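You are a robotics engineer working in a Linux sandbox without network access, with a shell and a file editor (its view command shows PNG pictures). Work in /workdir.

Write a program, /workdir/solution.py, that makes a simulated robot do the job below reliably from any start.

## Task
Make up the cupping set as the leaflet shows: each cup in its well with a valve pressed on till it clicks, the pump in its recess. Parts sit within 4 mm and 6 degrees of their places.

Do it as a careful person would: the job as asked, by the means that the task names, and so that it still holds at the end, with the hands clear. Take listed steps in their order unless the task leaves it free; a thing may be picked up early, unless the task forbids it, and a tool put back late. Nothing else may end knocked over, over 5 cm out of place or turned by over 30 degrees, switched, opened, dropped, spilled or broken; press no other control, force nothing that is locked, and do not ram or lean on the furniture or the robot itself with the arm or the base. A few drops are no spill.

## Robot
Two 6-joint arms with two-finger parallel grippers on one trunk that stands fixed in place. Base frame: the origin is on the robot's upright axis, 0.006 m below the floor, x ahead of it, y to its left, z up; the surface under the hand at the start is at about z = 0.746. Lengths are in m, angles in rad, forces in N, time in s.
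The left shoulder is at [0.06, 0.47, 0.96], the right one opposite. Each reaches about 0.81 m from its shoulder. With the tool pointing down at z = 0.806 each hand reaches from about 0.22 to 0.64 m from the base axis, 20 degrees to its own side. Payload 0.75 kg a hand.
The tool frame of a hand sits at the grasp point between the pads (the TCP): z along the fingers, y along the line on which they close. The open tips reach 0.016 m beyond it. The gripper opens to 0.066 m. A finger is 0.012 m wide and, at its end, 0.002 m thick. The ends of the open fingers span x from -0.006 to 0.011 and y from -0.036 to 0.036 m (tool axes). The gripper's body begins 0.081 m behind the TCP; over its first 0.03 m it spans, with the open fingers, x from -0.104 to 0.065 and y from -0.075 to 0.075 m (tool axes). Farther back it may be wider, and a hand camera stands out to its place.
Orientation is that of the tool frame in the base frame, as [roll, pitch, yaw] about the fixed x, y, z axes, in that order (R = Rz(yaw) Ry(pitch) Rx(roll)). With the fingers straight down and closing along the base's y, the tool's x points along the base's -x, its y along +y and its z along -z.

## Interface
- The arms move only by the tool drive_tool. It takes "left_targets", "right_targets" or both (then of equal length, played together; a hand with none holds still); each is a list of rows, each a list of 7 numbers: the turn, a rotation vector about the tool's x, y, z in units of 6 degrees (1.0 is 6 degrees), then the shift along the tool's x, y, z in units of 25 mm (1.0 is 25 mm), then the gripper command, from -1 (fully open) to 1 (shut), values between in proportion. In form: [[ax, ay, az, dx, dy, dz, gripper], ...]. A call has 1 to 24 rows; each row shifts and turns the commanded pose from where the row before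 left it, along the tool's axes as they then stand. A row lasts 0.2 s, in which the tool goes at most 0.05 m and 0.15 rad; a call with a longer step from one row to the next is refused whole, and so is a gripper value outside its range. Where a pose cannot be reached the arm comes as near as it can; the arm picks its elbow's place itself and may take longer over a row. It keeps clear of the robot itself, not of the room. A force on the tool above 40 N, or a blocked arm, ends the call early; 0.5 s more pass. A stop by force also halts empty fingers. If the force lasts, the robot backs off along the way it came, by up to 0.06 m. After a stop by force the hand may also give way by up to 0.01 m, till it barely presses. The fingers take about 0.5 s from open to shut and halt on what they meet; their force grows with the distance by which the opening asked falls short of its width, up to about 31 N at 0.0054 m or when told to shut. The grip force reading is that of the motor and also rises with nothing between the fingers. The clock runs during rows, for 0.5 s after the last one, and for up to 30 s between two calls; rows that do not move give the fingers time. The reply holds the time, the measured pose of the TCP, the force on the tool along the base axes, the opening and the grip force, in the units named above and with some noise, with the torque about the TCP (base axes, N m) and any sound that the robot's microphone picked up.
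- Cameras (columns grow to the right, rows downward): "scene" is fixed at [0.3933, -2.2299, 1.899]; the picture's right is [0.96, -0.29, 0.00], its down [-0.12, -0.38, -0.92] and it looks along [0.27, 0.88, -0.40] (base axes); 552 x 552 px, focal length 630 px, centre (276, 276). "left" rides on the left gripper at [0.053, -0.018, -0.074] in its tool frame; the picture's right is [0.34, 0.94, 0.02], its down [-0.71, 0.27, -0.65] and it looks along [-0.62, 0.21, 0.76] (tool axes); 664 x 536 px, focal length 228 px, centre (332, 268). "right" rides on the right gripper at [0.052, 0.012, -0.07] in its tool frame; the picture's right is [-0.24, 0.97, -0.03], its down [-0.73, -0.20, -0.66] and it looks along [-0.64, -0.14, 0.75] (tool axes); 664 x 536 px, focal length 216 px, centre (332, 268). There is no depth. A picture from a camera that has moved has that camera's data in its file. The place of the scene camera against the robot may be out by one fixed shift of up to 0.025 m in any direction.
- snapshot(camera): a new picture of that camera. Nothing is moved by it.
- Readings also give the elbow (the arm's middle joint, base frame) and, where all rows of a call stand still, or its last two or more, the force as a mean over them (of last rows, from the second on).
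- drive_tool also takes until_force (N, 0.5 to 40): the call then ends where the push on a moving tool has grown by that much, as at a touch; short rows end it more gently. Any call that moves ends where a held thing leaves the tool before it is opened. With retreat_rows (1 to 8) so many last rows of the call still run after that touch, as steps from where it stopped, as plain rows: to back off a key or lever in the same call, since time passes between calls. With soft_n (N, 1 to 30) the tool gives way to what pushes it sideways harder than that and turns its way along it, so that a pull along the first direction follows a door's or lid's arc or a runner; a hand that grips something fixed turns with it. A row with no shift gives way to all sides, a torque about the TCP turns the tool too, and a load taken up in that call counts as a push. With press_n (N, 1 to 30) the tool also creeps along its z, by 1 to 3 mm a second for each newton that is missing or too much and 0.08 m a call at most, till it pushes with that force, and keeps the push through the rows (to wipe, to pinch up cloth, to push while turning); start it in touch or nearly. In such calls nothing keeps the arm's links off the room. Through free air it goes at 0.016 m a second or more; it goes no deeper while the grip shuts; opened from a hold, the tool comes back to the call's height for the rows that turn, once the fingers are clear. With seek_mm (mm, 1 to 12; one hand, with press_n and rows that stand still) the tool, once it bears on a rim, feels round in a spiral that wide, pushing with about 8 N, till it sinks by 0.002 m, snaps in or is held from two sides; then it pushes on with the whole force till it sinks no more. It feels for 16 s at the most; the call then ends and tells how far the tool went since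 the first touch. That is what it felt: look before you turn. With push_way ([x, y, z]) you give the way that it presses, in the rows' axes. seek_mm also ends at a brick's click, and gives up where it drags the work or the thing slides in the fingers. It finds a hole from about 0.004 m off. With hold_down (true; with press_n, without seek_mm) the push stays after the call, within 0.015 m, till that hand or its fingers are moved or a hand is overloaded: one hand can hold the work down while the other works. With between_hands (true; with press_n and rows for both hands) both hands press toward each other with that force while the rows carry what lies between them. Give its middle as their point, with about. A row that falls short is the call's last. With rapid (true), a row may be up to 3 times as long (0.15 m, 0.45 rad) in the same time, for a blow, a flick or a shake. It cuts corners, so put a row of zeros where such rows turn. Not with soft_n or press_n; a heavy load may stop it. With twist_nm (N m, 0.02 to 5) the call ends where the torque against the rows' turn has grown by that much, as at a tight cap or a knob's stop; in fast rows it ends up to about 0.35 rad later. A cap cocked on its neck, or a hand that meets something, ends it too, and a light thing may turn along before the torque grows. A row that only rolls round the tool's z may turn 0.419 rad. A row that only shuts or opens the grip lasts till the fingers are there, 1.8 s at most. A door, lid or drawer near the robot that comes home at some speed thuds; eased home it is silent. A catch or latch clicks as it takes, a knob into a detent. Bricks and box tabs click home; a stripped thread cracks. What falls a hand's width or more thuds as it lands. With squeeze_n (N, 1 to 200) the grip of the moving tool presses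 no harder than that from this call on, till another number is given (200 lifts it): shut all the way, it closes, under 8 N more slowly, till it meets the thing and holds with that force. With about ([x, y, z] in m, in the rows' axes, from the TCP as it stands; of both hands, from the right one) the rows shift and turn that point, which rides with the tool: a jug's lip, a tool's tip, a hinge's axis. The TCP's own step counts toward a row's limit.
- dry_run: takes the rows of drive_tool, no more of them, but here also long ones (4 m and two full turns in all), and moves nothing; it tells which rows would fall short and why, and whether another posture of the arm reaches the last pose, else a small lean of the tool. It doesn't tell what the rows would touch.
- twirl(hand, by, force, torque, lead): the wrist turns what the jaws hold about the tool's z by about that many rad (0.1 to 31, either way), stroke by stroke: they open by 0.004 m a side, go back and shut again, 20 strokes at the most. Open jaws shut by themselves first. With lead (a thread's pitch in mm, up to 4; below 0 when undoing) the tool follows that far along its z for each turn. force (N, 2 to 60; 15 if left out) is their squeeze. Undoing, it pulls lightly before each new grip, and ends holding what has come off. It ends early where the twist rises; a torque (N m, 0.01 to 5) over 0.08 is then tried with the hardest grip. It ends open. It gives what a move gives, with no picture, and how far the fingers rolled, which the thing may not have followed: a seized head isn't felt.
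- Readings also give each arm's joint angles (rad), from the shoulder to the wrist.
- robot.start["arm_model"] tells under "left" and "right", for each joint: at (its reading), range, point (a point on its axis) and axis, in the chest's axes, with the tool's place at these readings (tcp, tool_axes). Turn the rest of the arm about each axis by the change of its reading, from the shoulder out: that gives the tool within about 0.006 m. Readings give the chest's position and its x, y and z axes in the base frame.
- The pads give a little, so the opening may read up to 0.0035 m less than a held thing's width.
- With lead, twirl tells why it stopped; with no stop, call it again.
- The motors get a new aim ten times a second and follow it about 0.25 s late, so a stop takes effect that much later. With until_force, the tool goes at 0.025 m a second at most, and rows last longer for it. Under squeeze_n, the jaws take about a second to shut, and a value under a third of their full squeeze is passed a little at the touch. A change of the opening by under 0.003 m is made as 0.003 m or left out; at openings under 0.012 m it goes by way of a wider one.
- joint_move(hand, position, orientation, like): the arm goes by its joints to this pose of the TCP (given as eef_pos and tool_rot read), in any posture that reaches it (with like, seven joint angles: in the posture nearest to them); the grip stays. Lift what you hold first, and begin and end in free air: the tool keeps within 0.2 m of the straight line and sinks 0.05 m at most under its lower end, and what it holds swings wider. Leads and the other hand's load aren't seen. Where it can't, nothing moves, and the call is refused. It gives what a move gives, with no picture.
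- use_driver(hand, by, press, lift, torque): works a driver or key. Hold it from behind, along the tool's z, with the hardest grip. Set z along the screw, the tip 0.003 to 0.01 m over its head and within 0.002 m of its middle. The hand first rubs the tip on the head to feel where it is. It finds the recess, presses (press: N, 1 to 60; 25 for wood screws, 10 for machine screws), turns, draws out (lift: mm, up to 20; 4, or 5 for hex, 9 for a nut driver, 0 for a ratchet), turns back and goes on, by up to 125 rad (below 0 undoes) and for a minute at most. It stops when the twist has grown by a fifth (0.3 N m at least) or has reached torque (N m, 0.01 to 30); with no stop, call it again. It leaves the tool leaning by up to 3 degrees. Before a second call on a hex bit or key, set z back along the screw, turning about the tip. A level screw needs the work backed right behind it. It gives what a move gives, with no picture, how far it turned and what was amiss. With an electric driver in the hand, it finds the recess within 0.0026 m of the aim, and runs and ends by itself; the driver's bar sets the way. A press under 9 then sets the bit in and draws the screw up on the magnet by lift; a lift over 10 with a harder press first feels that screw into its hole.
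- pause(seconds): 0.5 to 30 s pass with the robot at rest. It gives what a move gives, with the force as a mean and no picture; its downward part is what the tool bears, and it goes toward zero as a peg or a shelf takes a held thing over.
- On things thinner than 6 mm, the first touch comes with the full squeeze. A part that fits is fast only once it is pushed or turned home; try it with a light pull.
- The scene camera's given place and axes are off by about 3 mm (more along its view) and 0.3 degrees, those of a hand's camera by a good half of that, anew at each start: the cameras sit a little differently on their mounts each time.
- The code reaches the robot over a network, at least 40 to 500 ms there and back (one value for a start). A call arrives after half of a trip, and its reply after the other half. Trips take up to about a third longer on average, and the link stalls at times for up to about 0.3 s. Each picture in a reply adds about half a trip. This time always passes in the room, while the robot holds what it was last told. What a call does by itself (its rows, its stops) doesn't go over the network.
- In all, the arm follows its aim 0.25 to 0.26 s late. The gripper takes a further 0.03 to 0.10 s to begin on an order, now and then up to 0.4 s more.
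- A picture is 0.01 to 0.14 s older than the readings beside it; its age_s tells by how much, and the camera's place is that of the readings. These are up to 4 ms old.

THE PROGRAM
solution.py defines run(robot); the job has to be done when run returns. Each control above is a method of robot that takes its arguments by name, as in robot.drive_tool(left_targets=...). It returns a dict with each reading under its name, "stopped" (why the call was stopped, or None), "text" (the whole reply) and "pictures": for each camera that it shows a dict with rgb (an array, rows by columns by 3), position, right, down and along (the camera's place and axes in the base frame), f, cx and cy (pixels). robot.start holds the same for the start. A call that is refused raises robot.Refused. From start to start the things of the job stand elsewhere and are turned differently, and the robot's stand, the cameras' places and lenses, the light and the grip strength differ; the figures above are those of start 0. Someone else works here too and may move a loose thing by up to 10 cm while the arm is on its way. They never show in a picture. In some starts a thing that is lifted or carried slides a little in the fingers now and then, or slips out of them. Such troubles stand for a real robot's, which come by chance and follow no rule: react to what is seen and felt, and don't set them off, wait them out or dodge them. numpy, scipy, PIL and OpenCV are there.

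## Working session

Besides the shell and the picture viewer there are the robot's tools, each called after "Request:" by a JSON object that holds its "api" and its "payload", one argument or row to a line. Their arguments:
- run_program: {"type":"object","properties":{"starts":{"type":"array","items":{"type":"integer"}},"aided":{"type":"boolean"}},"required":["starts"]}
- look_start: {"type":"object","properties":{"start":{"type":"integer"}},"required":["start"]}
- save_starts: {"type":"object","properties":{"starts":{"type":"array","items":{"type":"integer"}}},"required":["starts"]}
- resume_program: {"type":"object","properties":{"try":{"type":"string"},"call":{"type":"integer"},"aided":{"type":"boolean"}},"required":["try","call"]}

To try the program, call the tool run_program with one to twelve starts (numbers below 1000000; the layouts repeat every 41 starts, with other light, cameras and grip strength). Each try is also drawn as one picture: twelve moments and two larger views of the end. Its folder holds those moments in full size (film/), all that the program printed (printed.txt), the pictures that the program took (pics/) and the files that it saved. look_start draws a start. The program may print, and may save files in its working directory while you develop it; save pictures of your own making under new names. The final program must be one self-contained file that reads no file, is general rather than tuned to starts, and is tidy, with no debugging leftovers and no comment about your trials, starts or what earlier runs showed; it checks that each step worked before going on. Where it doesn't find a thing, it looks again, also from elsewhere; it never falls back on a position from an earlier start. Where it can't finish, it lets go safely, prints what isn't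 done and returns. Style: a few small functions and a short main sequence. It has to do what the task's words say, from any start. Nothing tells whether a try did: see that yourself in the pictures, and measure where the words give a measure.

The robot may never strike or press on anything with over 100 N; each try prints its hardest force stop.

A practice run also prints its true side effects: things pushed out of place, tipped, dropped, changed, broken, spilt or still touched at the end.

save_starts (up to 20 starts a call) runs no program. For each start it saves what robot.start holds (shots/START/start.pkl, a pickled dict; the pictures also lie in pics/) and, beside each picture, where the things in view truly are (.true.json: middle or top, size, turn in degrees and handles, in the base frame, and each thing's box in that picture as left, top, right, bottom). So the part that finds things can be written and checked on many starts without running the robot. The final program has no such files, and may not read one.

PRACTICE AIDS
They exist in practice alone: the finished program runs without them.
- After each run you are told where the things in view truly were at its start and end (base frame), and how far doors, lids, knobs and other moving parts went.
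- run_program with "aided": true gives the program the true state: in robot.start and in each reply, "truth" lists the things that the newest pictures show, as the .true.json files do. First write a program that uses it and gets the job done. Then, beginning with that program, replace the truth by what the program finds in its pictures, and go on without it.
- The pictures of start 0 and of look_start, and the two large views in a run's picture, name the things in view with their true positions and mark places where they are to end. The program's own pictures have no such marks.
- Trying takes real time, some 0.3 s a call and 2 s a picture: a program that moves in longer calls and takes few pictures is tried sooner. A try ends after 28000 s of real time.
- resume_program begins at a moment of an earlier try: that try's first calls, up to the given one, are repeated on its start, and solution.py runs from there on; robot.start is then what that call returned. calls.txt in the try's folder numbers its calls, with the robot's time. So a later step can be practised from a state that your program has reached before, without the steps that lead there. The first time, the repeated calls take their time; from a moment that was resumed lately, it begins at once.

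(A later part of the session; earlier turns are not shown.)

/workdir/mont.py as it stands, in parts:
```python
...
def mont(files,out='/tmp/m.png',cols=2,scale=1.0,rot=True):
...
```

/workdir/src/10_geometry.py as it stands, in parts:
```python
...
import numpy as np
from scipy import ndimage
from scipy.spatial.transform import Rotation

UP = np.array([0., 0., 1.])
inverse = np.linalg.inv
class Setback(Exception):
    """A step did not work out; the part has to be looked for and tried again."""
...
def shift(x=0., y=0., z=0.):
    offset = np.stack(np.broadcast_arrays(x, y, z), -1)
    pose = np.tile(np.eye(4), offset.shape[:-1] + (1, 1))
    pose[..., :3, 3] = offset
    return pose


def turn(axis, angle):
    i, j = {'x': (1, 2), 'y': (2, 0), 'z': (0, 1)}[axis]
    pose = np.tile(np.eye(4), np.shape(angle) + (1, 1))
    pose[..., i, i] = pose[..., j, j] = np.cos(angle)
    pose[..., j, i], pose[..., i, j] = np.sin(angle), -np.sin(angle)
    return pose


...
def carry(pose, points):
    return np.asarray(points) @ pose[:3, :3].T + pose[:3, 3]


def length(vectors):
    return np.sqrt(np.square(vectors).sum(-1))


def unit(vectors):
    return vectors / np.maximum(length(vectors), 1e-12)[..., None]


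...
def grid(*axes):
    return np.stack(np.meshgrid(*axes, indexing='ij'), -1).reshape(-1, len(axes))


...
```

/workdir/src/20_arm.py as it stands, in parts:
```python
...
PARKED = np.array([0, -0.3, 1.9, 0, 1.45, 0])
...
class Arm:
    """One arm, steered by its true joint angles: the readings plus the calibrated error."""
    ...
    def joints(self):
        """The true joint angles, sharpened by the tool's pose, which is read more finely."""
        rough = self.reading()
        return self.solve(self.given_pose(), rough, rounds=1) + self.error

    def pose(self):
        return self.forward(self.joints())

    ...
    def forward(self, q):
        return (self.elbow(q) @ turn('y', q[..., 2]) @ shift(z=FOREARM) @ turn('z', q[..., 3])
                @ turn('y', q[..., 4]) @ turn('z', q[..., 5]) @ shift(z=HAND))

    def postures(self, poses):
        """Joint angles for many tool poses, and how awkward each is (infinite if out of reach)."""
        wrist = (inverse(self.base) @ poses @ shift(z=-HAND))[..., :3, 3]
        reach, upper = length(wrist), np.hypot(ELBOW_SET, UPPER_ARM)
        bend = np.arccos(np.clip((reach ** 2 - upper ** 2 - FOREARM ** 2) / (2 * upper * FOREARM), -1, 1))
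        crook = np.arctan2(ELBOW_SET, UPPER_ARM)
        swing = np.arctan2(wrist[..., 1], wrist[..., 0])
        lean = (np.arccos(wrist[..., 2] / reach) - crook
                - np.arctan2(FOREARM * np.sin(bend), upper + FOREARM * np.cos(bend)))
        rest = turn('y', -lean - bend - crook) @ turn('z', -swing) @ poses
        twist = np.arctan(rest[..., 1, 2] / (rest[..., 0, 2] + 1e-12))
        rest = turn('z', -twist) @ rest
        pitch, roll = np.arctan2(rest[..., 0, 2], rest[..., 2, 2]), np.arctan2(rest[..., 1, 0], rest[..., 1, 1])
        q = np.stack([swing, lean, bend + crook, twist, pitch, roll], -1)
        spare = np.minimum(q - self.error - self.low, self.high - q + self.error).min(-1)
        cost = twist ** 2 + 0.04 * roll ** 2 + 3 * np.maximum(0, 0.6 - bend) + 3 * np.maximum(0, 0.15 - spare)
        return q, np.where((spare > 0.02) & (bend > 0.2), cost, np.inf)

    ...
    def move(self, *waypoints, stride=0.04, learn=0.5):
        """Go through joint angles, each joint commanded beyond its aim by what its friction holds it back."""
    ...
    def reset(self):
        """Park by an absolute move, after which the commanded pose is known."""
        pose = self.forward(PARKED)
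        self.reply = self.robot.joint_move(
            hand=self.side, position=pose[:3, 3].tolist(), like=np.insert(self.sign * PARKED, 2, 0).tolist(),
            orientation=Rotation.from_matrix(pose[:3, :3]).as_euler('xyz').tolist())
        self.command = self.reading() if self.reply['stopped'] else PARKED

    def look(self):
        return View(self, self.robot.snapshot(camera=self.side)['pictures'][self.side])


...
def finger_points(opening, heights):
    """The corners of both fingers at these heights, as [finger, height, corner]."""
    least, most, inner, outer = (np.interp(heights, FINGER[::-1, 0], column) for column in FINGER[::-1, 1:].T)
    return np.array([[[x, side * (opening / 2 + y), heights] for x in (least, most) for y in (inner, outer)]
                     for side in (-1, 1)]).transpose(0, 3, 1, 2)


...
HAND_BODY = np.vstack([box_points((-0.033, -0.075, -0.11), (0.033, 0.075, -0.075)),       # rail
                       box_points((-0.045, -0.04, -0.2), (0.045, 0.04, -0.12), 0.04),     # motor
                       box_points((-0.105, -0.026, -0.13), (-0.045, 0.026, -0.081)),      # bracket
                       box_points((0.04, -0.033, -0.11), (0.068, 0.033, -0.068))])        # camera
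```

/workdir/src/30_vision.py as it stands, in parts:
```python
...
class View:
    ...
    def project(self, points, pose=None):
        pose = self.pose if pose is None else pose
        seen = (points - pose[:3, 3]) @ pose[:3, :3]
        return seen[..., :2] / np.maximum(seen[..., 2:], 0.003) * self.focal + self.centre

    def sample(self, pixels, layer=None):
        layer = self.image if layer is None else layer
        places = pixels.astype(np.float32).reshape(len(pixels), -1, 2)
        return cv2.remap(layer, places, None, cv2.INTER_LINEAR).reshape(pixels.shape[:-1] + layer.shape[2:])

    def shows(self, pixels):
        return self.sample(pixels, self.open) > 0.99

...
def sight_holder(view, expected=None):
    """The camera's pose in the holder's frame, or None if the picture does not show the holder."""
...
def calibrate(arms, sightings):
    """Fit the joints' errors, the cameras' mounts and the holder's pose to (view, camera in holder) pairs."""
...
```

```bash
cd /workdir && cat src/30_vision.py && cat t1.py && cat lay.py && cat mont.py && cat solution.py
```

```text
# ---------------------------------------------------------------- pictures

# What each kind of surface is richer in than the things around it.
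TINTS = {
    'light': lambda r, g, b: g,
    'dark': lambda r, g, b: -g,
    'wood': lambda r, g, b: 2 * r - 3 * g,
    'clear': lambda r, g, b: 400 * (b + 10) / (np.maximum(r, g) + 10),
    'white': lambda r, g, b: r + b - g,
    'red': lambda r, g, b: r - g,
    'yellow': lambda r, g, b: g - b,
    'teal': lambda r, g, b: b - r,
}


def camera_pose(picture):
    axes = Rotation.from_matrix(np.c_[picture['right'], picture['down'], picture['along']])
    return frame(picture['position'], axes.as_matrix())


class View:
    """A hand camera's picture with the camera's pose."""

    def __init__(self, arm, picture):
        self.arm, self.reading, self.given = arm, arm.reading(), camera_pose(picture)
        self.focal, self.centre = picture['f'], np.array([picture['cx'], picture['cy']]) - 0.5
        self.image = cv2.GaussianBlur(np.asarray(picture['rgb'], np.float32), (0, 0), 0.7)
        self.pose = self.calibrated(arm.error, arm.mount)
        self.open = self.beside_fingers(float(arm.sensed('opening')))

    def calibrated(self, error, mount):
        true, read = self.arm.forward(np.array([self.reading + error, self.reading]))
        return true @ inverse(read) @ self.given @ inverse(self.arm.given_mount) @ mount

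    def beside_fingers(self, opening):
        """1 where the picture shows the room, 0 where it shows the hand itself."""
        hand = np.zeros(self.image.shape[:2], np.uint8)
        for finger in finger_points(opening, FINGER[:, 0]):
            for ends in zip(finger, finger[1:]):
                corners = self.project(np.vstack(ends), self.arm.mount).astype(np.int32)
                cv2.fillConvexPoly(hand, cv2.convexHull(corners), 1)
        hand[-len(hand) // 6:] = 1
        dark = cv2.dilate(hand, np.ones((25, 25))) & (self.image.max(2) < 55)
        seen = 1 - (cv2.dilate(dark, np.ones((5, 5))) | cv2.erode(hand, np.ones((15, 15))))
        return np.pad(seen[3:-3, 3:-3], 3).astype(np.float32)

    def project(self, points, pose=None):
        pose = self.pose if pose is None else pose
        seen = (points - pose[:3, 3]) @ pose[:3, :3]
        return seen[..., :2] / np.maximum(seen[..., 2:], 0.003) * self.focal + self.centre

    def sample(self, pixels, layer=None):
        layer = self.image if layer is None else layer
        places = pixels.astype(np.float32).reshape(len(pixels), -1, 2)
        return cv2.remap(layer, places, None, cv2.INTER_LINEAR).reshape(pixels.shape[:-1] + layer.shape[2:])

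    def shows(self, pixels):
        return self.sample(pixels, self.open) > 0.99

    def tint(self, pixels, name):
        return TINTS[name](*np.moveaxis(self.sample(pixels), -1, 0))

    def edges(self, outline, reach):
        """Look across each point of an outline for the place where its tint falls away.

        Gives the points whose edge was found, its pixels, their outward normals, and how many were in sight.
        """
        found, in_sight = [np.zeros((0, 7))], 0
        steps = np.arange(-reach - 1, reach + 1.01, 0.5)
        for points, normals, name in outline:
            if not len(points):
                continue
            pixels = self.project(points)
            values = self.tint(pixels[:, None] + steps[:, None] * normals[:, None], name)
            fall = values[:, :-2] - values[:, 2:]
            peaks = fall[:, 1:-1] * (fall[:, 1:-1] >= fall[:, 2:]) * (fall[:, 1:-1] > fall[:, :-2])
            best, each = (peaks * np.exp(-0.5 * (steps[2:-2] / reach) ** 2)).argmax(1), range(len(points))
            before, peak, after = (fall[each, best + k] for k in range(3))
            across = steps[best + 2] + np.clip((before - after) / np.minimum(before - 2 * peak + after, -1e-6), -1, 1) / 4
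            edge = pixels + across[:, None] * normals
            visible = self.shows(pixels) & self.shows(edge)
            found.append(np.c_[points, edge, normals][visible & (peaks[each, best] > 4)])
            in_sight += visible.sum()
        return *np.split(np.vstack(found), [3, 5], axis=1), in_sight

    def misfit(self, edges, moved=np.eye(4), pose=None):
        points, pixels, normals, _ = edges
        return ((self.project(carry(moved, points), pose) - pixels) * normals).sum(1)

    def agreement(self, outline, within=1.0):
        """How many points of an outline lie on an edge, and how many are in sight."""
        edges = self.edges(outline, 3)
        return np.array([(abs(self.misfit(edges)) < within).sum(), edges[3]])


# ---------------------------------------------------------------- the holder

# The holder's frame lies in the middle of its top, x along the wells from the broadest, y away from the recess.
HOLDER = np.array([0.158, 0.085, 0.022])
WELLS = np.array([[-115, 40, 29], [-45.5, 40, 26], [18, 40, 23], [75.5, 40, 20], [127, 40, 17]]) / 1000
RECESS = np.array([[-94, -60], [72, -60], [72, -74], [96, -74], [96, -14], [72, -14], [72, -28], [-94, -28]]) / 1000
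DEPTH = 0.013


def along_polygon(corners, step=0.005):
    """Points along a counter-clockwise polygon in the plane z = 0, and their outward normals."""
    points, normals = [], []
    for a, b in zip(corners, np.roll(corners, -1, 0)):
        count = max(1, int(length(b - a) / step))
        points += [[*(a + (b - a) * (k + 0.5) / count), 0] for k in range(count)]
        normals += [np.cross([*unit(b - a), 0], UP)] * count
    return np.array(points), np.array(normals)


def circle(count):
    angles = np.arange(count) * 2 * np.pi / count
    return np.c_[np.cos(angles), np.sin(angles)]


BORDER = along_polygon(HOLDER[:2] * [[-1, -1], [1, -1], [1, 1], [-1, 1]])
RIMS = [np.vstack(both) for both in zip(along_polygon(RECESS),
                                        *(along_polygon(well[:2] + 1.009 * well[2] * circle(32)) for well in WELLS))]


def inside_hollows(points):
    """How far points of the holder's frame lie inside a well or the recess, seen from above."""
    flat = points[..., None, :2]
    slots = np.minimum(flat - RECESS[[0, 2]], [[RECESS[4, 0], RECESS[6, 1]], RECESS[4]] - flat).min(-1)
    return np.maximum((WELLS[:, 2] - length(flat - WELLS[:, :2])).max(-1), slots.max(-1))


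def holder_outline(view, holder):
    """The holder's edges that show from a view, as (points, outward normals in the picture, tint)."""
    eye = carry(inverse(holder), view.pose[:3, 3])
    (border, outward), (rim, wall) = BORDER, RIMS
    facing = ((eye - border) * outward).sum(1) > 0
    floor = rim - DEPTH * UP
    behind_rim = inside_hollows(rim + (rim - eye) * DEPTH / eye[2])
    floor_shows = (inside_hollows(floor + (eye - floor) * DEPTH / (eye[2] + DEPTH)) > 0.002) & (behind_rim < -0.002)
    outline = []
    for points, normals, chosen, name in ((border, outward, ~facing, 'wood'), (border, outward, facing, 'light'),
                                          (rim, wall, behind_rim > 0.002, 'light'),
                                          (rim, wall, behind_rim < -0.002, 'dark'),
                                          (floor, wall, floor_shows, 'light')):
        points, normals = carry(holder, points[chosen]), normals[chosen] @ holder[:3, :3].T
        along = unit(view.project(points + 1e-4 * np.cross(UP, normals)) - view.project(points))
        outline.append((points, along[:, ::-1] * [-1, 1], name))
    return outline


def align(view, holder, reaches, spread):
    """Correct a view's pose by the holder's edges; gives the share of them that then fit."""
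    start, change = view.pose, np.zeros(6)
    for reach in reaches:
        edges = view.edges(holder_outline(view, holder), reach)
        change = robust_fit(lambda six: view.misfit(edges, pose=start @ nudge(six)), change,
                            np.repeat(spread, 3), reach / 5, rounds=2)
        view.pose = start @ nudge(change)
    fitting, in_sight = view.agreement(holder_outline(view, holder))
    return fitting / max(in_sight, 150)


def holder_guesses(view, height):
    """Likely (camera pose, holder pose) pairs for a view whose camera may lean some degrees from its given pose."""
    cell, start, guesses = 0.005, view.pose, []
    xs, ys, local = np.arange(0.05, 0.95, cell), np.arange(-0.75, 0.75, cell), np.arange(-38, 39) * cell
    stencils = {}
    for yaw in np.radians(np.arange(-180, 180, 6)):
        points = carry(turn('z', -yaw), grid(local, local, [0])).reshape(len(local), len(local), 3)
        beyond = (abs(points[..., :2]) - HOLDER[:2]).max(-1)
        hollow, rim = inside_hollows(points) > 0, (beyond > 0) & (beyond < 0.02)
        top = (beyond <= 0) & ~hollow
        stencils[yaw] = (1.3 * hollow / hollow.sum() + 0.7 * rim / rim.sum() - 2 * top / top.sum()).astype(np.float32)
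    for lean in grid([-0.09, 0, 0.09], [-0.09, 0, 0.09], [0]):
        pose = frame(start[:3, 3], nudge([0, 0, 0, *lean])[:3, :3] @ start[:3, :3])
        pixels = view.project(grid(xs, ys, [height]).reshape(len(xs), len(ys), 3), pose)
        light, shown = np.log(view.tint(pixels, 'light') + 30), view.shows(pixels)
        light = np.tanh(4 * (light - np.median(light[shown]) + 0.15)) * shown
        for yaw, stencil in stencils.items():
            _, score, _, (j, i) = cv2.minMaxLoc(cv2.matchTemplate(light, stencil, cv2.TM_CCORR))
            guesses.append((score, pose, shift(xs[i + 38], ys[j + 38], height) @ turn('z', yaw)))
    return [guess[1:] for guess in sorted(guesses, key=lambda guess: -guess[0])[:6]]


def sight_holder(view, expected=None):
    """The camera's pose in the holder's frame, or None if the picture does not show the holder."""
    start, best, result = view.pose, 0.55, None
    for search in (False, True):
        if search:
            guesses = holder_guesses(view, 0.765 if expected is None else expected[2, 3])
        else:
            guesses = [] if expected is None else [(start, expected)]
        for view.pose, holder in guesses:
            share = align(view, holder, (14, 10, 7, 5, 3, 2, 2), (0.05, 0.2))
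            if share > best:
                best, result = share, inverse(holder) @ view.pose
            if share > 0.8:
                break
        view.pose = start
        if best > 0.7:
            break
    return result


def calibrate(arms, sightings):
    """Fit the joints' errors, the cameras' mounts and the holder's pose to (view, camera in holder) pairs."""
    view, seen_from = sightings[0]
    rough = view.pose @ inverse(seen_from)
    rough = shift(*rough[:3, 3]) @ turn('z', np.arctan2(rough[1, 0], rough[0, 0]))

    def unpack(values):
        fixes = {arm: (row[:6], nudge(row[6:]) @ arm.given_mount) for arm, row in zip(arms, values[4:].reshape(2, 12))}
        return rough @ shift(*values[:3]) @ turn('z', values[3]), fixes

    def misfit(values):
        holder, fixes = unpack(values)
        return np.concatenate([difference(holder, view.calibrated(*fixes[view.arm]) @ inverse(seen_from))
                               / np.repeat([0.0015, 0.006], 3) / length(seen_from[:3, 3])
                               for view, seen_from in sightings])

    spread = np.r_[0.2, 0.2, 0.2, 0.5, np.tile([0.03, 0.005, 0.006, 0.08, 0.02, 0.06] + [0.0015] * 3 + [0.003] * 3, 2)]
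    values = robust_fit(lambda at: misfit(at) / 30, np.zeros(28), spread * 30, 1)
    holder, fixes = unpack(robust_fit(lambda at: misfit(at) / 3, values, spread * 3, 1, rounds=2))
    for arm in arms:
        arm.error, arm.mount = fixes[arm]
    return holder


import pickle,time,glob
exec(''.join(open(f).read() for f in sorted(glob.glob('src/[123]0*.py'))))
np.set_printoptions(precision=1,suppress=True,linewidth=220)
class R: pass
for s in(0,10,22,16):
    L=pickle.load(open(f'runs/006_start{s}/log.pkl','rb'));robot=R();robot.start=L[0];A={h:Arm(robot,h) for h in('left','right')};S=[];t=time.time()
    for r in [r for r in L if r.get('tag')=='cal'][::3]:
        h=list(r['pictures'])[0];A[h].reply=r['read'];v=View(A[h],r['pictures'][h]);x=sight_holder(v)
        if x is not None:S.append((v,x))
        q=A[h].joints();assert abs(A[h].postures(A[h].forward(q))[0]-q).max()<1e-6
    t1=time.time();H=calibrate(list(A.values()),S)
    print(s,len(S),t1-t,time.time()-t1,H[:3,3]*1000,np.degrees(np.arctan2(H[1,0],H[0,0])),L[0]['truth'][0]['centre'],L[0]['truth'][0]['yaw'],[a.error*1000 for a in A.values()])
    print(np.array([difference(H,v.calibrated(v.arm.error,v.arm.mount)@inverse(x)) for v,x in S]).std(0)*1000)
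import json,glob,pickle
def things(s):
    out={}
    for f in glob.glob(f'shots/{s}/pics/*.true.json'):
        for t in json.load(open(f))['things']:
            out[(t['name'],tuple(t['centre']))]=t
    return list(out.values())
if __name__=='__main__':
  for s in range(43):
    d=pickle.load(open(f'shots/{s}/start.pkl','rb'))
    print('==',s,d['left_eef_pos'],d['right_eef_pos'],'scene',d['pictures']['scene']['position'],d['pictures']['scene']['f'],d['pictures']['left']['f'],d['pictures']['right']['f'])
    print('  '+'; '.join(f"{t['name'].replace(' vacuum cup','').replace('red valve','v').replace('cupping ','')} {t['centre']} y{t['yaw']:.0f}"+(f" T{t['tilt']}" if t['tilt'] else '') for t in things(s)))
import sys
from PIL import Image, ImageDraw
def mont(files,out='/tmp/m.png',cols=2,scale=1.0,rot=True):
    ims=[]
    for f in files:
        m=Image.open(f).convert('RGB') if isinstance(f,str) else Image.fromarray(f)
        if rot and isinstance(f,str) and 'scene' not in f and 'film' not in f: m=m.rotate(180)
        m=m.resize((int(m.width*scale),int(m.height*scale)),Image.LANCZOS)
        if isinstance(f,str): ImageDraw.Draw(m).text((3,3),'/'.join(f.split('/')[-3:]),fill=(255,0,255))
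        ims.append(m)
    w=max(m.width for m in ims);h=max(m.height for m in ims)
    W=Image.new('RGB',(w*min(cols,len(ims)),h*((len(ims)+cols-1)//cols)))
    for i,m in enumerate(ims): W.paste(m,((i%cols)*w,(i//cols)*h))
    W.save(out)
if __name__=='__main__':
    mont(sys.argv[3:],cols=int(sys.argv[1]),scale=float(sys.argv[2]))
import numpy as np, pickle, time
from scipy.spatial.transform import Rotation as Ro
np.set_printoptions(precision=4,suppress=True,linewidth=200)
def pose(r,h): return np.array(r[h+'_eef_pos']),Ro.from_euler('xyz',r[h+'_tool_rot']).as_matrix()
def rows(p0,R0,p1,R1,g,step=.04,n=None):
    w=Ro.from_matrix(R0.T@R1).as_rotvec()
    n=n or int(max(1,np.ceil(np.linalg.norm(p1-p0)/step),np.ceil(np.linalg.norm(w)/.13)))
    out=[];R=R0
    for i in range(n):
        out.append([*(w/n/np.radians(6)),*(R.T@(p1-p0)/n/.025),g]); R=R@Ro.from_rotvec(w/n).as_matrix()
    return [[float(x) for x in r] for r in out]
def ori(az,tilt,roll=0):
    return (Ro.from_euler('z',az,degrees=True)*Ro.from_euler('y',180-tilt,degrees=True)*Ro.from_euler('z',roll,degrees=True)).as_matrix()
IDX=[0,1,3,4,5,6]
def fk(m,q):
    R=np.eye(3);t=np.zeros(3);ax=[];pt=[]
    for k,i in enumerate(IDX):
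        a=np.array(m['axis'][i]);a/=np.linalg.norm(a);p=np.array(m['point'][i])+[0,0,.96]
        ax.append(R@a);pt.append(R@p+t)
        Q=Ro.from_rotvec(a*(q[k]-m['at'][i])).as_matrix()
        t=t+R@(p-Q@p);R=R@Q
    P=R@(np.array(m['tcp'])+[0,0,.96])+t
    J=np.array([np.r_[np.cross(a,P-p),a] for a,p in zip(ax,pt)]).T
    return P,R@Ro.from_matrix(np.array(m['tool_axes']).T).as_matrix(),J
def ik(m,p,R,q):
    q=np.array(q,float)
    for i in range(30):
        P,Q,J=fk(m,q); e=np.r_[p-P,Ro.from_matrix(R@Q.T).as_rotvec()]
        q+=np.linalg.solve(J.T@J+1e-6*np.eye(6),J.T@e)
    return q
def jq(r,h): return np.array(r[h+'_joint angles'])[IDX]
def jrows(m,q0,q1,g):
    for n in range(1,80):
        P=[fk(m,q0+(q1-q0)*i/n)[:2] for i in range(n+1)]
        out=[[*(Ro.from_matrix(a[1].T@b[1]).as_rotvec()/np.radians(6)),*(a[1].T@(b[0]-a[0])/.025),g] for a,b in zip(P,P[1:])]
        o=np.array(out)
        if np.linalg.norm(o[:,:3],axis=1).max()<1.35 and np.linalg.norm(o[:,3:6],axis=1).max()<1.8: return o.tolist()
def run(robot):
    log=[robot.start]; S={'r':robot.start}; M=robot.start['arm_model']; Q={}
    H=[t for t in robot.start['truth'] if 'holder' in t['name']][0]; hc=np.array(H['centre'])
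    rng=np.random.default_rng(int(hc[0]*1000))
    def rep(h,tag):
        r=S['r'];r['cmd']=Q[h].copy();r['hand']=h;r['tag']=tag;log.append(r)
        print(tag,h,r['time_s'],'p',pose(r,h)[0],'dq',((jq(r,h)-Q[h])*1000).round(0),'F',r[h+'_force'],r[h+'_moment'],r['stopped'])
    def jm(h,q):
        P,O,_=fk(M[h],q);Q[h]=np.array(q,float)
        S['r']=robot.joint_move(hand=h,position=list(P),orientation=list(Ro.from_matrix(O).as_euler('xyz')),like=list(np.insert(Q[h],2,0)));rep(h,'jm')
    def mv(h,q,g=-1,tag='mv'):
        R=jrows(M[h],Q[h],q,g)+[[0,0,0,0,0,0,g]]*2
        for i in range(0,len(R),24): S['r']=robot.drive_tool(**{h+'_targets':R[i:i+24]})
        Q[h]=q.copy();rep(h,tag)
    def snap(h,tag):
        x=robot.snapshot(camera=h);x['read']=S['r'];x['tag']=tag;log.append(x)
    park=np.array([0,-.2,1.9,0,1.4,0])
    for h in('left','right'): jm(h,park)
    for h in('left','right'):
        n=0
        while n<14:
            q=rng.uniform([.1,-.2,.4,-.6,-.6,-2],[1.2,1.2,2.3,.6,1.9,2])
            if n%2: q[3]=0;q[5]*=.2
            P,R,_=fk(M[h],q); c=P+R@[.05,0,-.072]; d=R.T@(hc-c); dist=np.linalg.norm(d); d/=dist
            if P[2]<.87 or P[2]>1.03 or P[0]>hc[0]+.05 or P[0]<.28 or dist>.36 or d@[-.25,0,.97]<.95 or R[2,2]>-.45 or abs(P[1]-hc[1])>.25: continue
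            mv(h,q);snap(h,'cal');n+=1
            if n in(4,10):
                for s in(1,-1):
                    mv(h,q+s*np.array([.05,.07,-.06,.06,.06,.06]));mv(h,q);snap(h,'cal')
        mv(h,park)
        for g in(-1,0,1): mv(h,park,g);mv(h,park,g);snap(h,'finger')
    h='right'
    p=hc+[-.16,-.1,0];az=np.degrees(np.arctan2(p[1]+.47,p[0]-.06))
    if p[0]>.33:
      q=ik(M[h],p+[0,0,.1],ori(az,20),[.8,.5,1.6,0,.6,0]);mv(h,q,1)
      for dz in(.04,.02,.01,0,-.01,-.02,-.03,-.04,-.055,-.07):
        q=ik(M[h],p+[0,0,dz],ori(az,20),q);mv(h,q,1,'push')
        if S['r'][h+'_force'][2]>22 or S['r']['stopped']:break
      mv(h,ik(M[h],p+[0,0,.1],ori(az,20),q),1)
    pickle.dump(log,open('log.pkl','wb'))
```

View /workdir/start0/pics/000_scene.png

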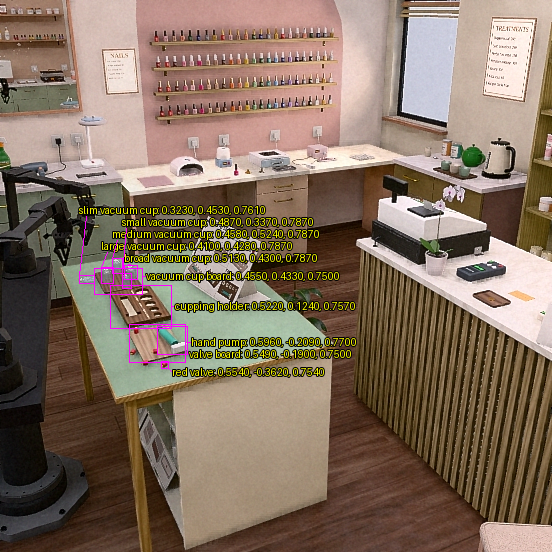

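```bash
cd /workdir && ls runs runs/005_start0/pics | head -80; python3 -c "
import pickle
from mont import mont
V=pickle.load(open('close0.pkl','rb'))
print(len(V),V[0].keys())
mont([v['rgb'][::-1,::-1].copy() for v in V[:12]],cols=3,scale=0.8)
"
```

```text
runs:
004_start0
005_start0
006_start0
006_start10
006_start16
006_start22

runs/005_start0/pics:
000_left.json
000_left.png
000_right.json
000_right.png
000_scene.json
000_scene.png
066_right.json
066_right.png
068_right.json
068_right.png
070_right.json
070_right.png
073_right.json
073_right.png
076_right.json
076_right.png
078_right.json
078_right.png
081_left.json
081_left.png
083_left.json
083_left.png
086_left.json
086_left.png
088_left.json
088_left.png
090_left.json
090_left.png
093_left.json
093_left.png
095_left.json
095_left.png
098_left.json
098_left.png
100_left.json
100_left.png
15 dict_keys(['rgb', 'f', 'c', 'T', 'mask'])
```

View /tmp/m.png

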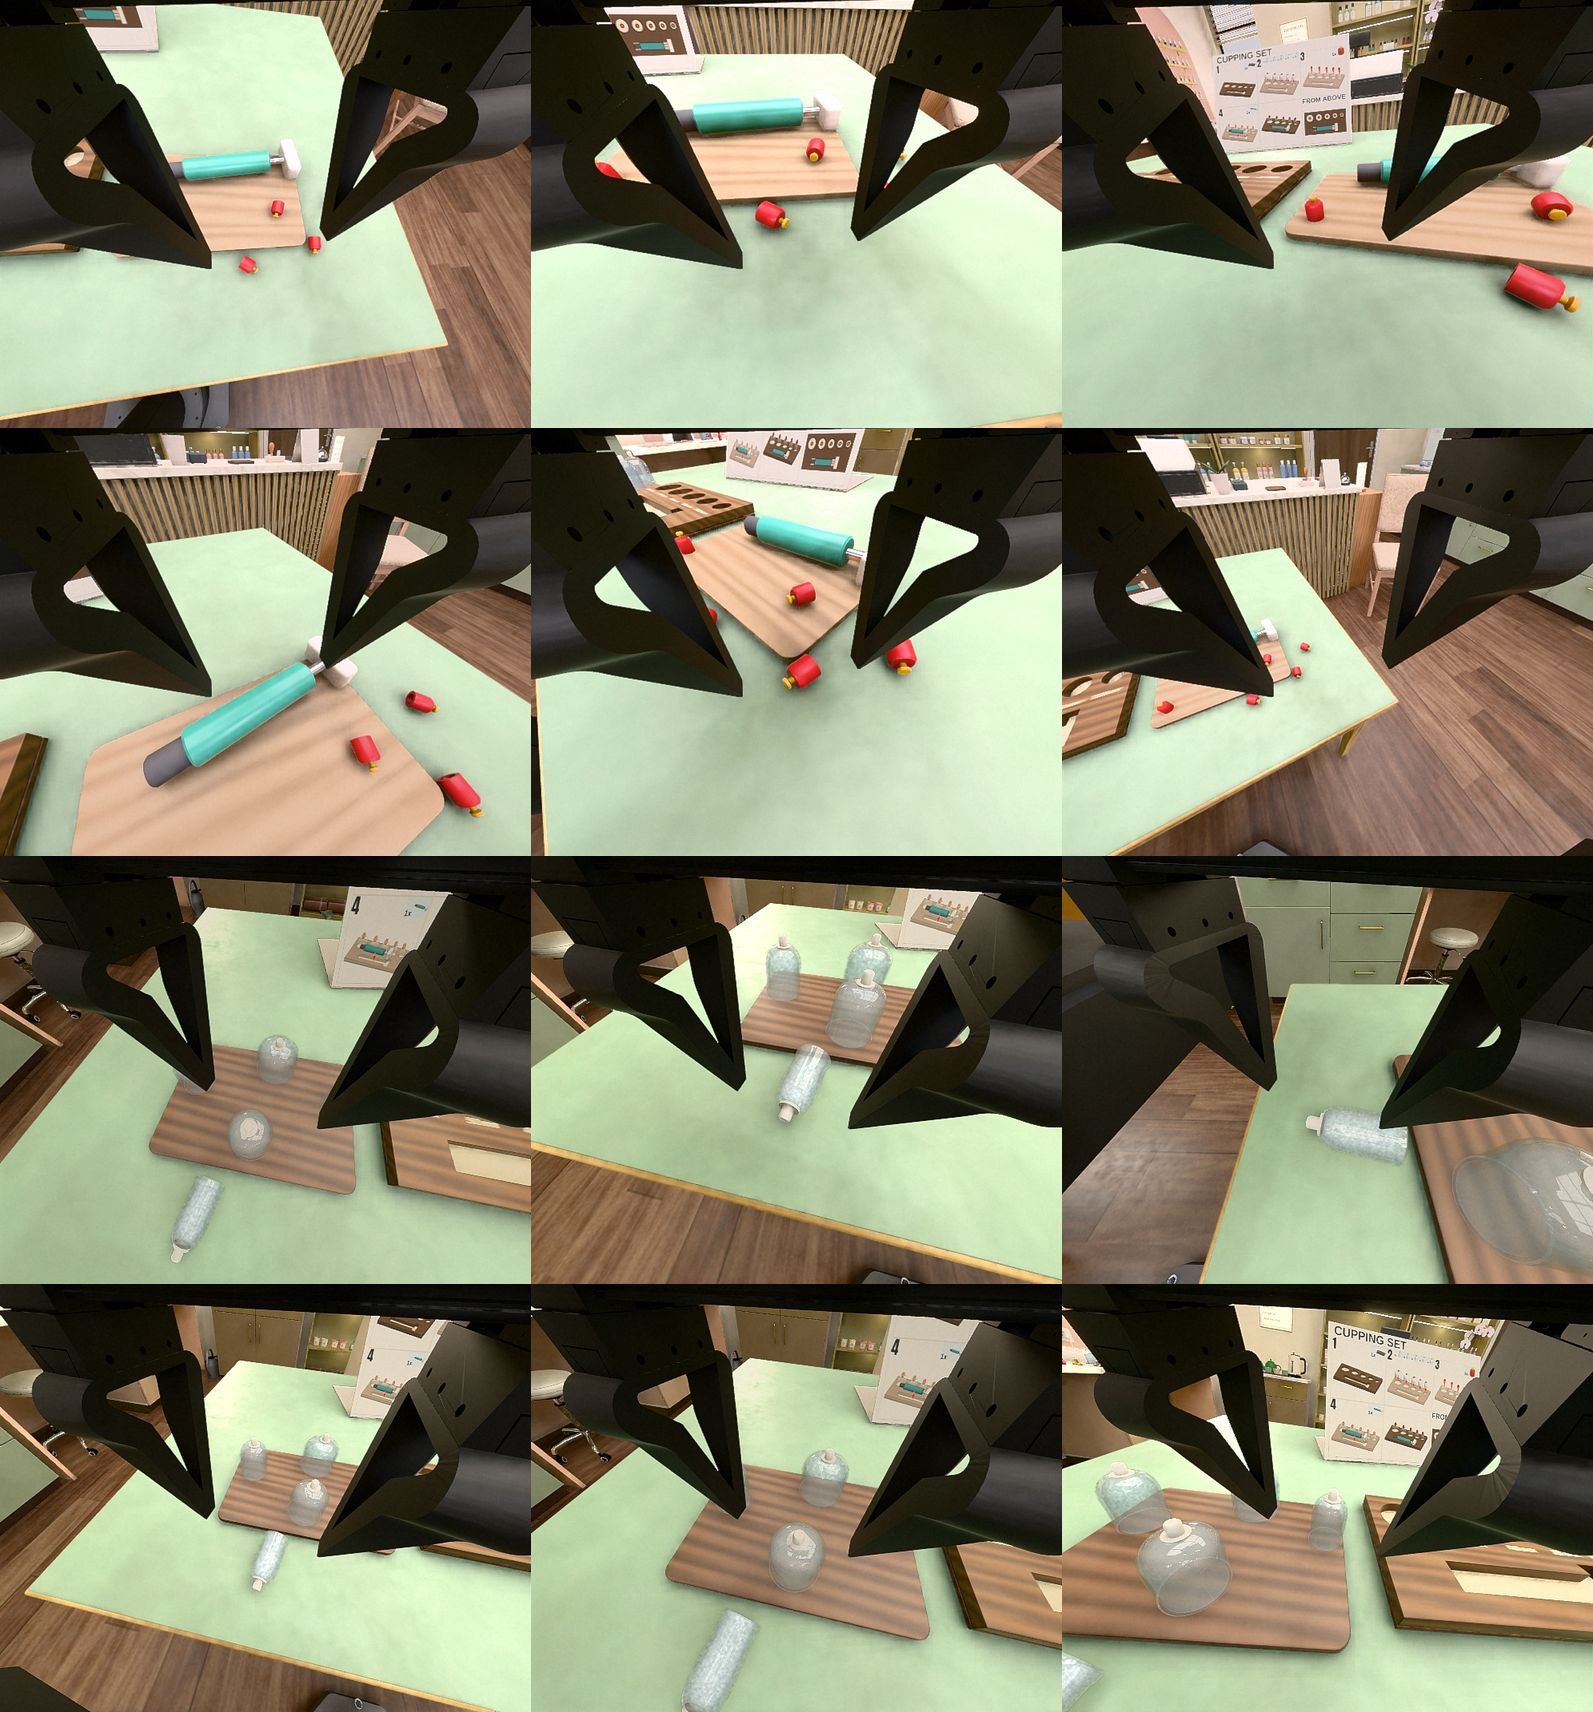

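```bash
cd /workdir && cat > src/50_bench.py <<'EOF'
# ---------------------------------------------------------------- the bench

BOARD = 0.009
LEAFLET = np.array([[-0.3, 0.17, -0.1], [0.3, 0.6, 0.24]])    # the room it may take up, in the holder's frame
CELL = 0.002
MAP = grid(np.arange(0.1, 0.9, CELL), np.arange(-0.9, 0.9, CELL), [0]).reshape(400, 900, 3)
GAZE = 0.2    # the angle from the fingers' direction at which a hand's camera sees best


def box_gap(points, low, high):
    beyond = np.maximum(low - points, points - high)
    return length(np.maximum(beyond, 0)) + np.minimum(beyond.max(-1), 0)


class Bench:
    """The two arms and what they have seen of the table and the things on it."""

    def __init__(self, robot):
        self.arms = [Arm(robot, 'left'), Arm(robot, 'right')]
        self.holder, self.parts = None, []
        self.times_seen, self.times_bare = np.zeros((2,) + MAP.shape[:2], np.float32)
        self.room = np.zeros(MAP.shape[:2])

    def other(self, arm):
        return self.arms[arm is self.arms[0]]

    def nearest(self, point):
        return min(self.arms, key=lambda arm: length(arm.base[:3, 3] - point))

    def table(self):
        return self.holder[2, 3] - HOLDER[2]

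    def chart(self, view):
        """Note where a view shows the bare, green table top."""
        points = MAP + (self.table() + BOARD) * UP
        pixels = view.project(points)
        red, green, blue = np.moveaxis(view.sample(pixels), -1, 0)
        seen = view.shows(pixels) & (unit(view.pose[:3, 3] - points)[..., 2] > 0.55)
        self.times_seen += seen
        self.times_bare += seen & (green > red - 2) & (green > blue) & (green > 90)
        self.room = ndimage.distance_transform_edt(self.times_bare > 0.3 * self.times_seen) * CELL

    def gaps(self, points, ignore=()):
        """How far each point is from the nearest thing on the table."""
        local, height = carry(inverse(self.holder), points), points[..., 2] - self.table()
        cells = np.moveaxis(points[..., :2] - MAP[0, 0, :2], -1, 0) / CELL
        room = ndimage.map_coordinates(self.room, cells, order=1) - CELL
        gaps = [height, np.maximum(room, height - BOARD), box_gap(local, -HOLDER, HOLDER * [1, 1, 0]),
                box_gap(local, *LEAFLET)]
        return np.min(gaps + [part.gaps(points) for part in self.parts if part not in ignore], 0)

    def clearance(self, arm, q):
        """For each row of joint angles, the gap left between the hand with its load and everything else."""
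        points, other = arm.body(q), self.other(arm)
        return np.minimum(self.gaps(points), KDTree(other.body(other.joints())).query(points)[0] - 0.03).min(-1)

    def travel(self, arm, goal):
        """Go to joint angles by the lowest path that keeps clear."""
        here, best = arm.joints(), (-1, None)
        enough = min(0.025, self.clearance(arm, np.array([here, goal])).min() - 0.002)
        folded = [np.r_[q[0], PARKED[1:5], q[5]] for q in (here, goal)]
        for rise, fold in ((0, 0), (0.08, 0), (0.16, 0), (0.3, 0), (0.2, 0.3), (0.2, 0.6), (0.1, 1)):
            path = [q + fold * (home - q) - [0, rise, 0, 0, 0, 0] for q, home in zip((here, goal), folded) if rise]
            steps = np.vstack([np.linspace(a, b, int(abs(a - b).max() / 0.04) + 2)
                               for a, b in zip([here] + path, path + [goal])])
            best = max(best, (self.clearance(arm, steps).min(), path), key=lambda option: option[0])
            if best[0] >= enough:
                break
        if best[0] < min(enough, 0.004):
            raise Setback(f'no free way for the {arm.side} arm')
        arm.move(*best[1], goal)

    def park(self, arm):
        if abs(arm.joints() - PARKED).max() > 0.15:
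            self.travel(arm, PARKED)

    def view(self, arm, target, distance, around=0., height=1., roll=0.):
        """Look at a point from as nearly as the arm can: this far around from its own side, this high (rad)."""
        toward = target - arm.base[:3, 3]
        options = grid(np.linspace(-1.5, 1.5, 13), np.linspace(0.3, 1.5, 7), np.linspace(-2.1, 2.1, 7),
                       [1, 1.25, 1.6, 2.1, 3])
        poses = (shift(*target) @ turn('z', np.arctan2(toward[1], toward[0]) + options[:, 0])
                 @ turn('y', np.pi / 2 + options[:, 1]) @ turn('z', options[:, 2]) @ shift(z=-distance * options[:, 3])
                 @ turn('y', GAZE) @ shift(*-arm.mount[:3, 3]))
        q, cost = arm.postures(poses)
        cost = 0.2 * cost + (options - [around, height, roll, 0.7]) ** 2 @ [0.6, 1, 0.1, 0.4]
        order = np.argsort(cost)[:np.isfinite(cost).sum()]
        for first in range(0, len(order), 20):
            batch = q[order[first:first + 20]]
            clear = batch[self.clearance(arm, batch) > 0.022]
            if len(clear):
                self.travel(arm, clear[0])
                return arm.look()
        raise Setback(f'the {arm.side} arm finds no place to look from')


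EOF
python3 - <<'EOF'
import re
p='/workdir/src/10_geometry.py';s=open(p).read()
s=s.replace("from scipy import ndimage\n","from scipy import ndimage\nfrom scipy.spatial import KDTree\n")
s=s.replace("""    return np.asarray(points) @ pose[:3, :3].T + pose[:3, 3]
""","""    \"\"\"Points moved by a pose, or by each of a stack of poses.\"\"\"
    offset = pose[:3, 3] if pose.ndim == 2 else pose[..., None, :3, 3]
    return np.asarray(points) @ np.swapaxes(pose[..., :3, :3], -1, -2) + offset
""")
open(p,'w').write(s)
p='/workdir/src/20_arm.py';s=open(p).read()
s=s.replace('''    def postures(self, poses):''','''    def body(self, q):
        """Points all over the hand and the part in it."""
        load = [carry(self.hold, self.part.kind.skin)] if self.part else []
        return carry(self.forward(q), np.vstack([hand_points(self.opening)] + load))

    def postures(self, poses):''')
s=s.rstrip()+'''


def hand_points(opening):
    heights = np.array([15.5, 10, 4, -4, -14, -26, -40, -52, -66]) / 1000
    corners = finger_points(opening, heights)
    return np.vstack([corners.reshape(-1, 3), corners[:, :, 1::2].mean(2).reshape(-1, 3), HAND_BODY])


'''
open(p,'w').write(s)
EOF
cat > src/70_job.py <<'EOF'
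# ---------------------------------------------------------------- finding things

def find_holder(bench):
    """Locate the holder and calibrate both arms on it."""
    sightings = []

    def note(view):
        seen_from = sight_holder(view, bench.holder)
        if seen_from is not None:
            sightings.append((view, seen_from))
            bench.holder = calibrate(bench.arms, sightings)
        return seen_from is not None

    for arm in bench.arms:
        for swing in (0.85, 0.3, 1.3, -0.25):
            arm.move(PARKED + [swing * arm.sign[0], 0, 0, 0, -0.45, 0])
            if note(arm.look()):
                break
        else:
            raise Setback('the holder is not in sight')
        for wish in ((0, 0.9, 0), (-0.75, 1.1, 1.4), (0, 1.5, 0), (0.75, 1.1, -1.4), (0.5, 0.7, 0), (-0.75, 0.7, 0)):
            note(bench.view(arm, bench.holder[:3, 3], 0.3, *wish))
        bench.park(arm)
    for view, seen_from in sightings:
        view.pose = bench.holder @ seen_from
        bench.chart(view)


def survey(bench):
    views = []
    for side in (-1, 1):
        for x, y, around in ((0.26, -0.1, 0.5), (0.26, 0.09, -0.5), (0.44, 0.09, 0.5), (0.44, -0.1, -0.5)):
            target = carry(bench.holder, [side * x, y, 0])
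            arm = bench.nearest(target)
            bench.park(bench.other(arm))
            views.append(bench.view(arm, target, 0.28, around * side, 1.1))
            bench.chart(views[-1])
    return views


def run(robot):
    bench = Bench(robot)
    for arm in bench.arms:
        arm.reset()
    find_holder(bench)
    views = survey(bench)
    for arm in bench.arms:
        bench.park(arm)
    keep(bench, views)
EOF
cat > dev.py <<'EOF'

# ================= DEV
import pickle, time, traceback, sys
np.set_printoptions(precision=1, suppress=True, linewidth=220)
LOG = []
TRUTH = {}
class Recorder:
    def __init__(self, robot):
        self._robot = robot; self.Refused = robot.Refused
        self.start = {k: v for k, v in robot.start.items() if k != 'truth'}
        LOG.append(('start', {}, robot.start))
    def __getattr__(self, name):
        def call(**kw):
            try:
                r = getattr(self._robot, name)(**kw)
            except self.Refused as e:
                LOG.append((name, kw, 'refused ' + str(e))); print('REFUSED', name, e); raise
            LOG.append((name, kw, r))
            return {k: v for k, v in r.items() if k != 'truth'}
        return call
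def dbg(*a):
    print(f'[{len(LOG)-1}]', *a)
def keep(bench, views):
    H = bench.holder
    T = [t for e in LOG if isinstance(e[2], dict) for t in e[2].get('truth', []) if 'holder' in t['name']][-1]
    dbg('holder err', (H[:3, 3] - T['centre'] - [0, 0, .011]) * 1000, round(np.degrees(np.arctan2(H[1, 0], H[0, 0])) - T['yaw'], 2), [a.error * 1000 for a in bench.arms])
_run = run
def run(robot):
    t = time.process_time()
    try:
        _run(Recorder(robot))
    except Exception:
        traceback.print_exc(file=sys.stdout)
    finally:
        print('cpu', round(time.process_time() - t), 'calls', len(LOG))
        if not getattr(robot, '__dict__', {}).get('replay'):
            out = []
            for name, kw, r in LOG:
                if isinstance(r, dict) and r.get('pictures'):
                    r = dict(r, pictures={k: dict(p, rgb=None) for k, p in r['pictures'].items()})
                out.append((name, kw, r))
            pickle.dump(out, open('log.pkl', 'wb'))
EOF
cat > build.py <<'EOF'
import sys,glob,re
def source(dev=True,extra=None):
    s=''.join(open(f).read() for f in sorted(glob.glob('/workdir/src/[0-9]*.py')))
    if dev: return s+(open(extra).read() if extra else '')+open('/workdir/dev.py').read()
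    return re.sub(r'(?m)^ *(dbg|keep)\(.*\n','',s).rstrip()+'\n'
if __name__=='__main__':
    open('/workdir/solution.py','w').write(source(sys.argv[1]=='dev',*sys.argv[2:]))
EOF
python3 build.py dev && python3 -c "import solution" && ls runs/006_start0/pics | head -20 && head -20 runs/006_start0/calls.txt
```

```text
000_left.json
000_left.png
000_right.json
000_right.png
000_scene.json
000_scene.png
005_left.json
005_left.png
007_left.json
007_left.png
010_left.json
010_left.png
012_left.json
012_left.png
016_left.json
016_left.png
020_left.json
020_left.png
022_left.json
022_left.png
1 1.8 s joint_move
2 4.1 s joint_move
3 7.8 s drive_tool
4 8.2 s snapshot
5 10.6 s drive_tool
6 11.0 s snapshot
7 14.6 s drive_tool
8 15.0 s snapshot
9 18.9 s drive_tool
10 19.4 s snapshot
11 21.3 s drive_tool
12 22.8 s drive_tool
13 23.2 s snapshot
14 24.9 s drive_tool
15 26.5 s drive_tool
16 26.9 s snapshot
17 29.1 s drive_tool
18 29.6 s snapshot
19 31.9 s drive_tool
20 32.3 s snapshot
```

Request:
{"api": "run_program", "payload": {
  "starts": [0,21],
  "aided": true
}}

```text
start 0: the program ran to its end; ended at 115 s after 50 calls; force stops 0; side effects: none; picture: runs/007_start0/film.png
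truly, at the start (base frame, m): cupping holder middle [0.522, 0.124, 0.757], turned -81.0 degrees; broad vacuum cup middle [0.513, 0.43, 0.787], turned -23.0 degrees; large vacuum cup middle [0.41, 0.428, 0.787], turned -81.0 degrees; medium vacuum cup middle [0.458, 0.524, 0.787], turned 158.0 degrees; small vacuum cup middle [0.487, 0.337, 0.787], turned -116.0 degrees; slim vacuum cup middle [0.323, 0.453, 0.761], turned -100.0 degrees; hand pump middle [0.596, -0.209, 0.77], turned -74.0 degrees; red valve middle [0.487, -0.103, 0.766], turned 99.0 degrees; red valve middle [0.493, -0.33, 0.754], turned -179.0 degrees; red valve middle [0.46, -0.246, 0.754], turned 152.0 degrees; red valve middle [0.535, -0.276, 0.763], turned 171.0 degrees; red valve middle [0.554, -0.362, 0.754], turned 134.0 degrees; vacuum cup board middle [0.455, 0.433, 0.75], turned -81.0 degrees; valve board middle [0.549, -0.19, 0.75], turned -81.0 degrees
truly, at the end (base frame, m): cupping holder middle [0.522, 0.124, 0.757], turned -81.0 degrees; broad vacuum cup middle [0.513, 0.43, 0.787], turned -23.0 degrees; large vacuum cup middle [0.41, 0.428, 0.787], turned -81.0 degrees; medium vacuum cup middle [0.458, 0.524, 0.787], turned 158.0 degrees; small vacuum cup middle [0.487, 0.337, 0.787], turned -116.0 degrees; slim vacuum cup middle [0.323, 0.453, 0.761], turned -100.0 degrees; hand pump middle [0.596, -0.209, 0.77], turned -74.0 degrees; red valve middle [0.487, -0.103, 0.766], turned 99.0 degrees; red valve middle [0.493, -0.33, 0.754], turned -179.0 degrees; red valve middle [0.46, -0.246, 0.754], turned 152.0 degrees; red valve middle [0.535, -0.276, 0.763], turned 171.0 degrees; red valve middle [0.554, -0.362, 0.754], turned 134.0 degrees; vacuum cup board middle [0.455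, 0.433, 0.75], turned -81.0 degrees
[50] holder err [ 1.  -2.1 -1.7] -0.18 [array([ 20.9,  -0.3,  -1.5, -58.9,   2.1,  56.9]), array([  4.7,   4.6,   1.9, -26. ,  -6.5,  64.5])]
cpu 6 calls 51

start 21: the program ran to its end; ended at 127 s after 56 calls; force stops 0; side effects: none; picture: runs/007_start21/film.png
truly, at the start (base frame, m): cupping holder middle [0.429, 0.39, 0.746], turned -55.0 degrees; broad vacuum cup middle [0.296, 0.598, 0.776], turned 36.0 degrees; large vacuum cup middle [0.199, 0.606, 0.776], turned -50.0 degrees; medium vacuum cup middle [0.216, 0.694, 0.776], turned -73.0 degrees; small vacuum cup middle [0.252, 0.542, 0.776], turned -49.0 degrees; slim vacuum cup middle [0.151, 0.682, 0.776], turned 150.0 degrees; hand pump middle [0.603, 0.119, 0.759], turned -58.0 degrees; vacuum cup board middle [0.232, 0.633, 0.74], turned -49.0 degrees
truly, at the end (base frame, m): cupping holder middle [0.429, 0.39, 0.746], turned -55.0 degrees; broad vacuum cup middle [0.296, 0.598, 0.776], turned 36.0 degrees; large vacuum cup middle [0.199, 0.606, 0.776], turned -50.0 degrees; medium vacuum cup middle [0.216, 0.694, 0.776], turned -73.0 degrees; small vacuum cup middle [0.252, 0.542, 0.776], turned -49.0 degrees; hand pump middle [0.603, 0.119, 0.759], turned -58.0 degrees; red valve middle [0.625, -0.084, 0.743], turned 151.0 degrees; red valve middle [0.526, 0.227, 0.744], turned -159.0 degrees; red valve middle [0.583, 0.077, 0.753], turned -18.0 degrees; red valve middle [0.56, 0.01, 0.753], turned -71.0 degrees; vacuum cup board middle [0.232, 0.633, 0.74], turned -49.0 degrees
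[56] holder err [ 497.2 -586.3   59. ] -64.62 [array([ 358.1,    4.9,    2.9,   28.8,   27.6, -100.4]), array([-359.8,   -2.2,   -1.1, -397.9,   72.8,  905.4])]
cpu 13 calls 57
```

```bash
cd /workdir && python3 mont.py 5 0.5 $(ls runs/007_start21/pics/*.png | grep -v scene | head -25)
```

```text
(no output)
```

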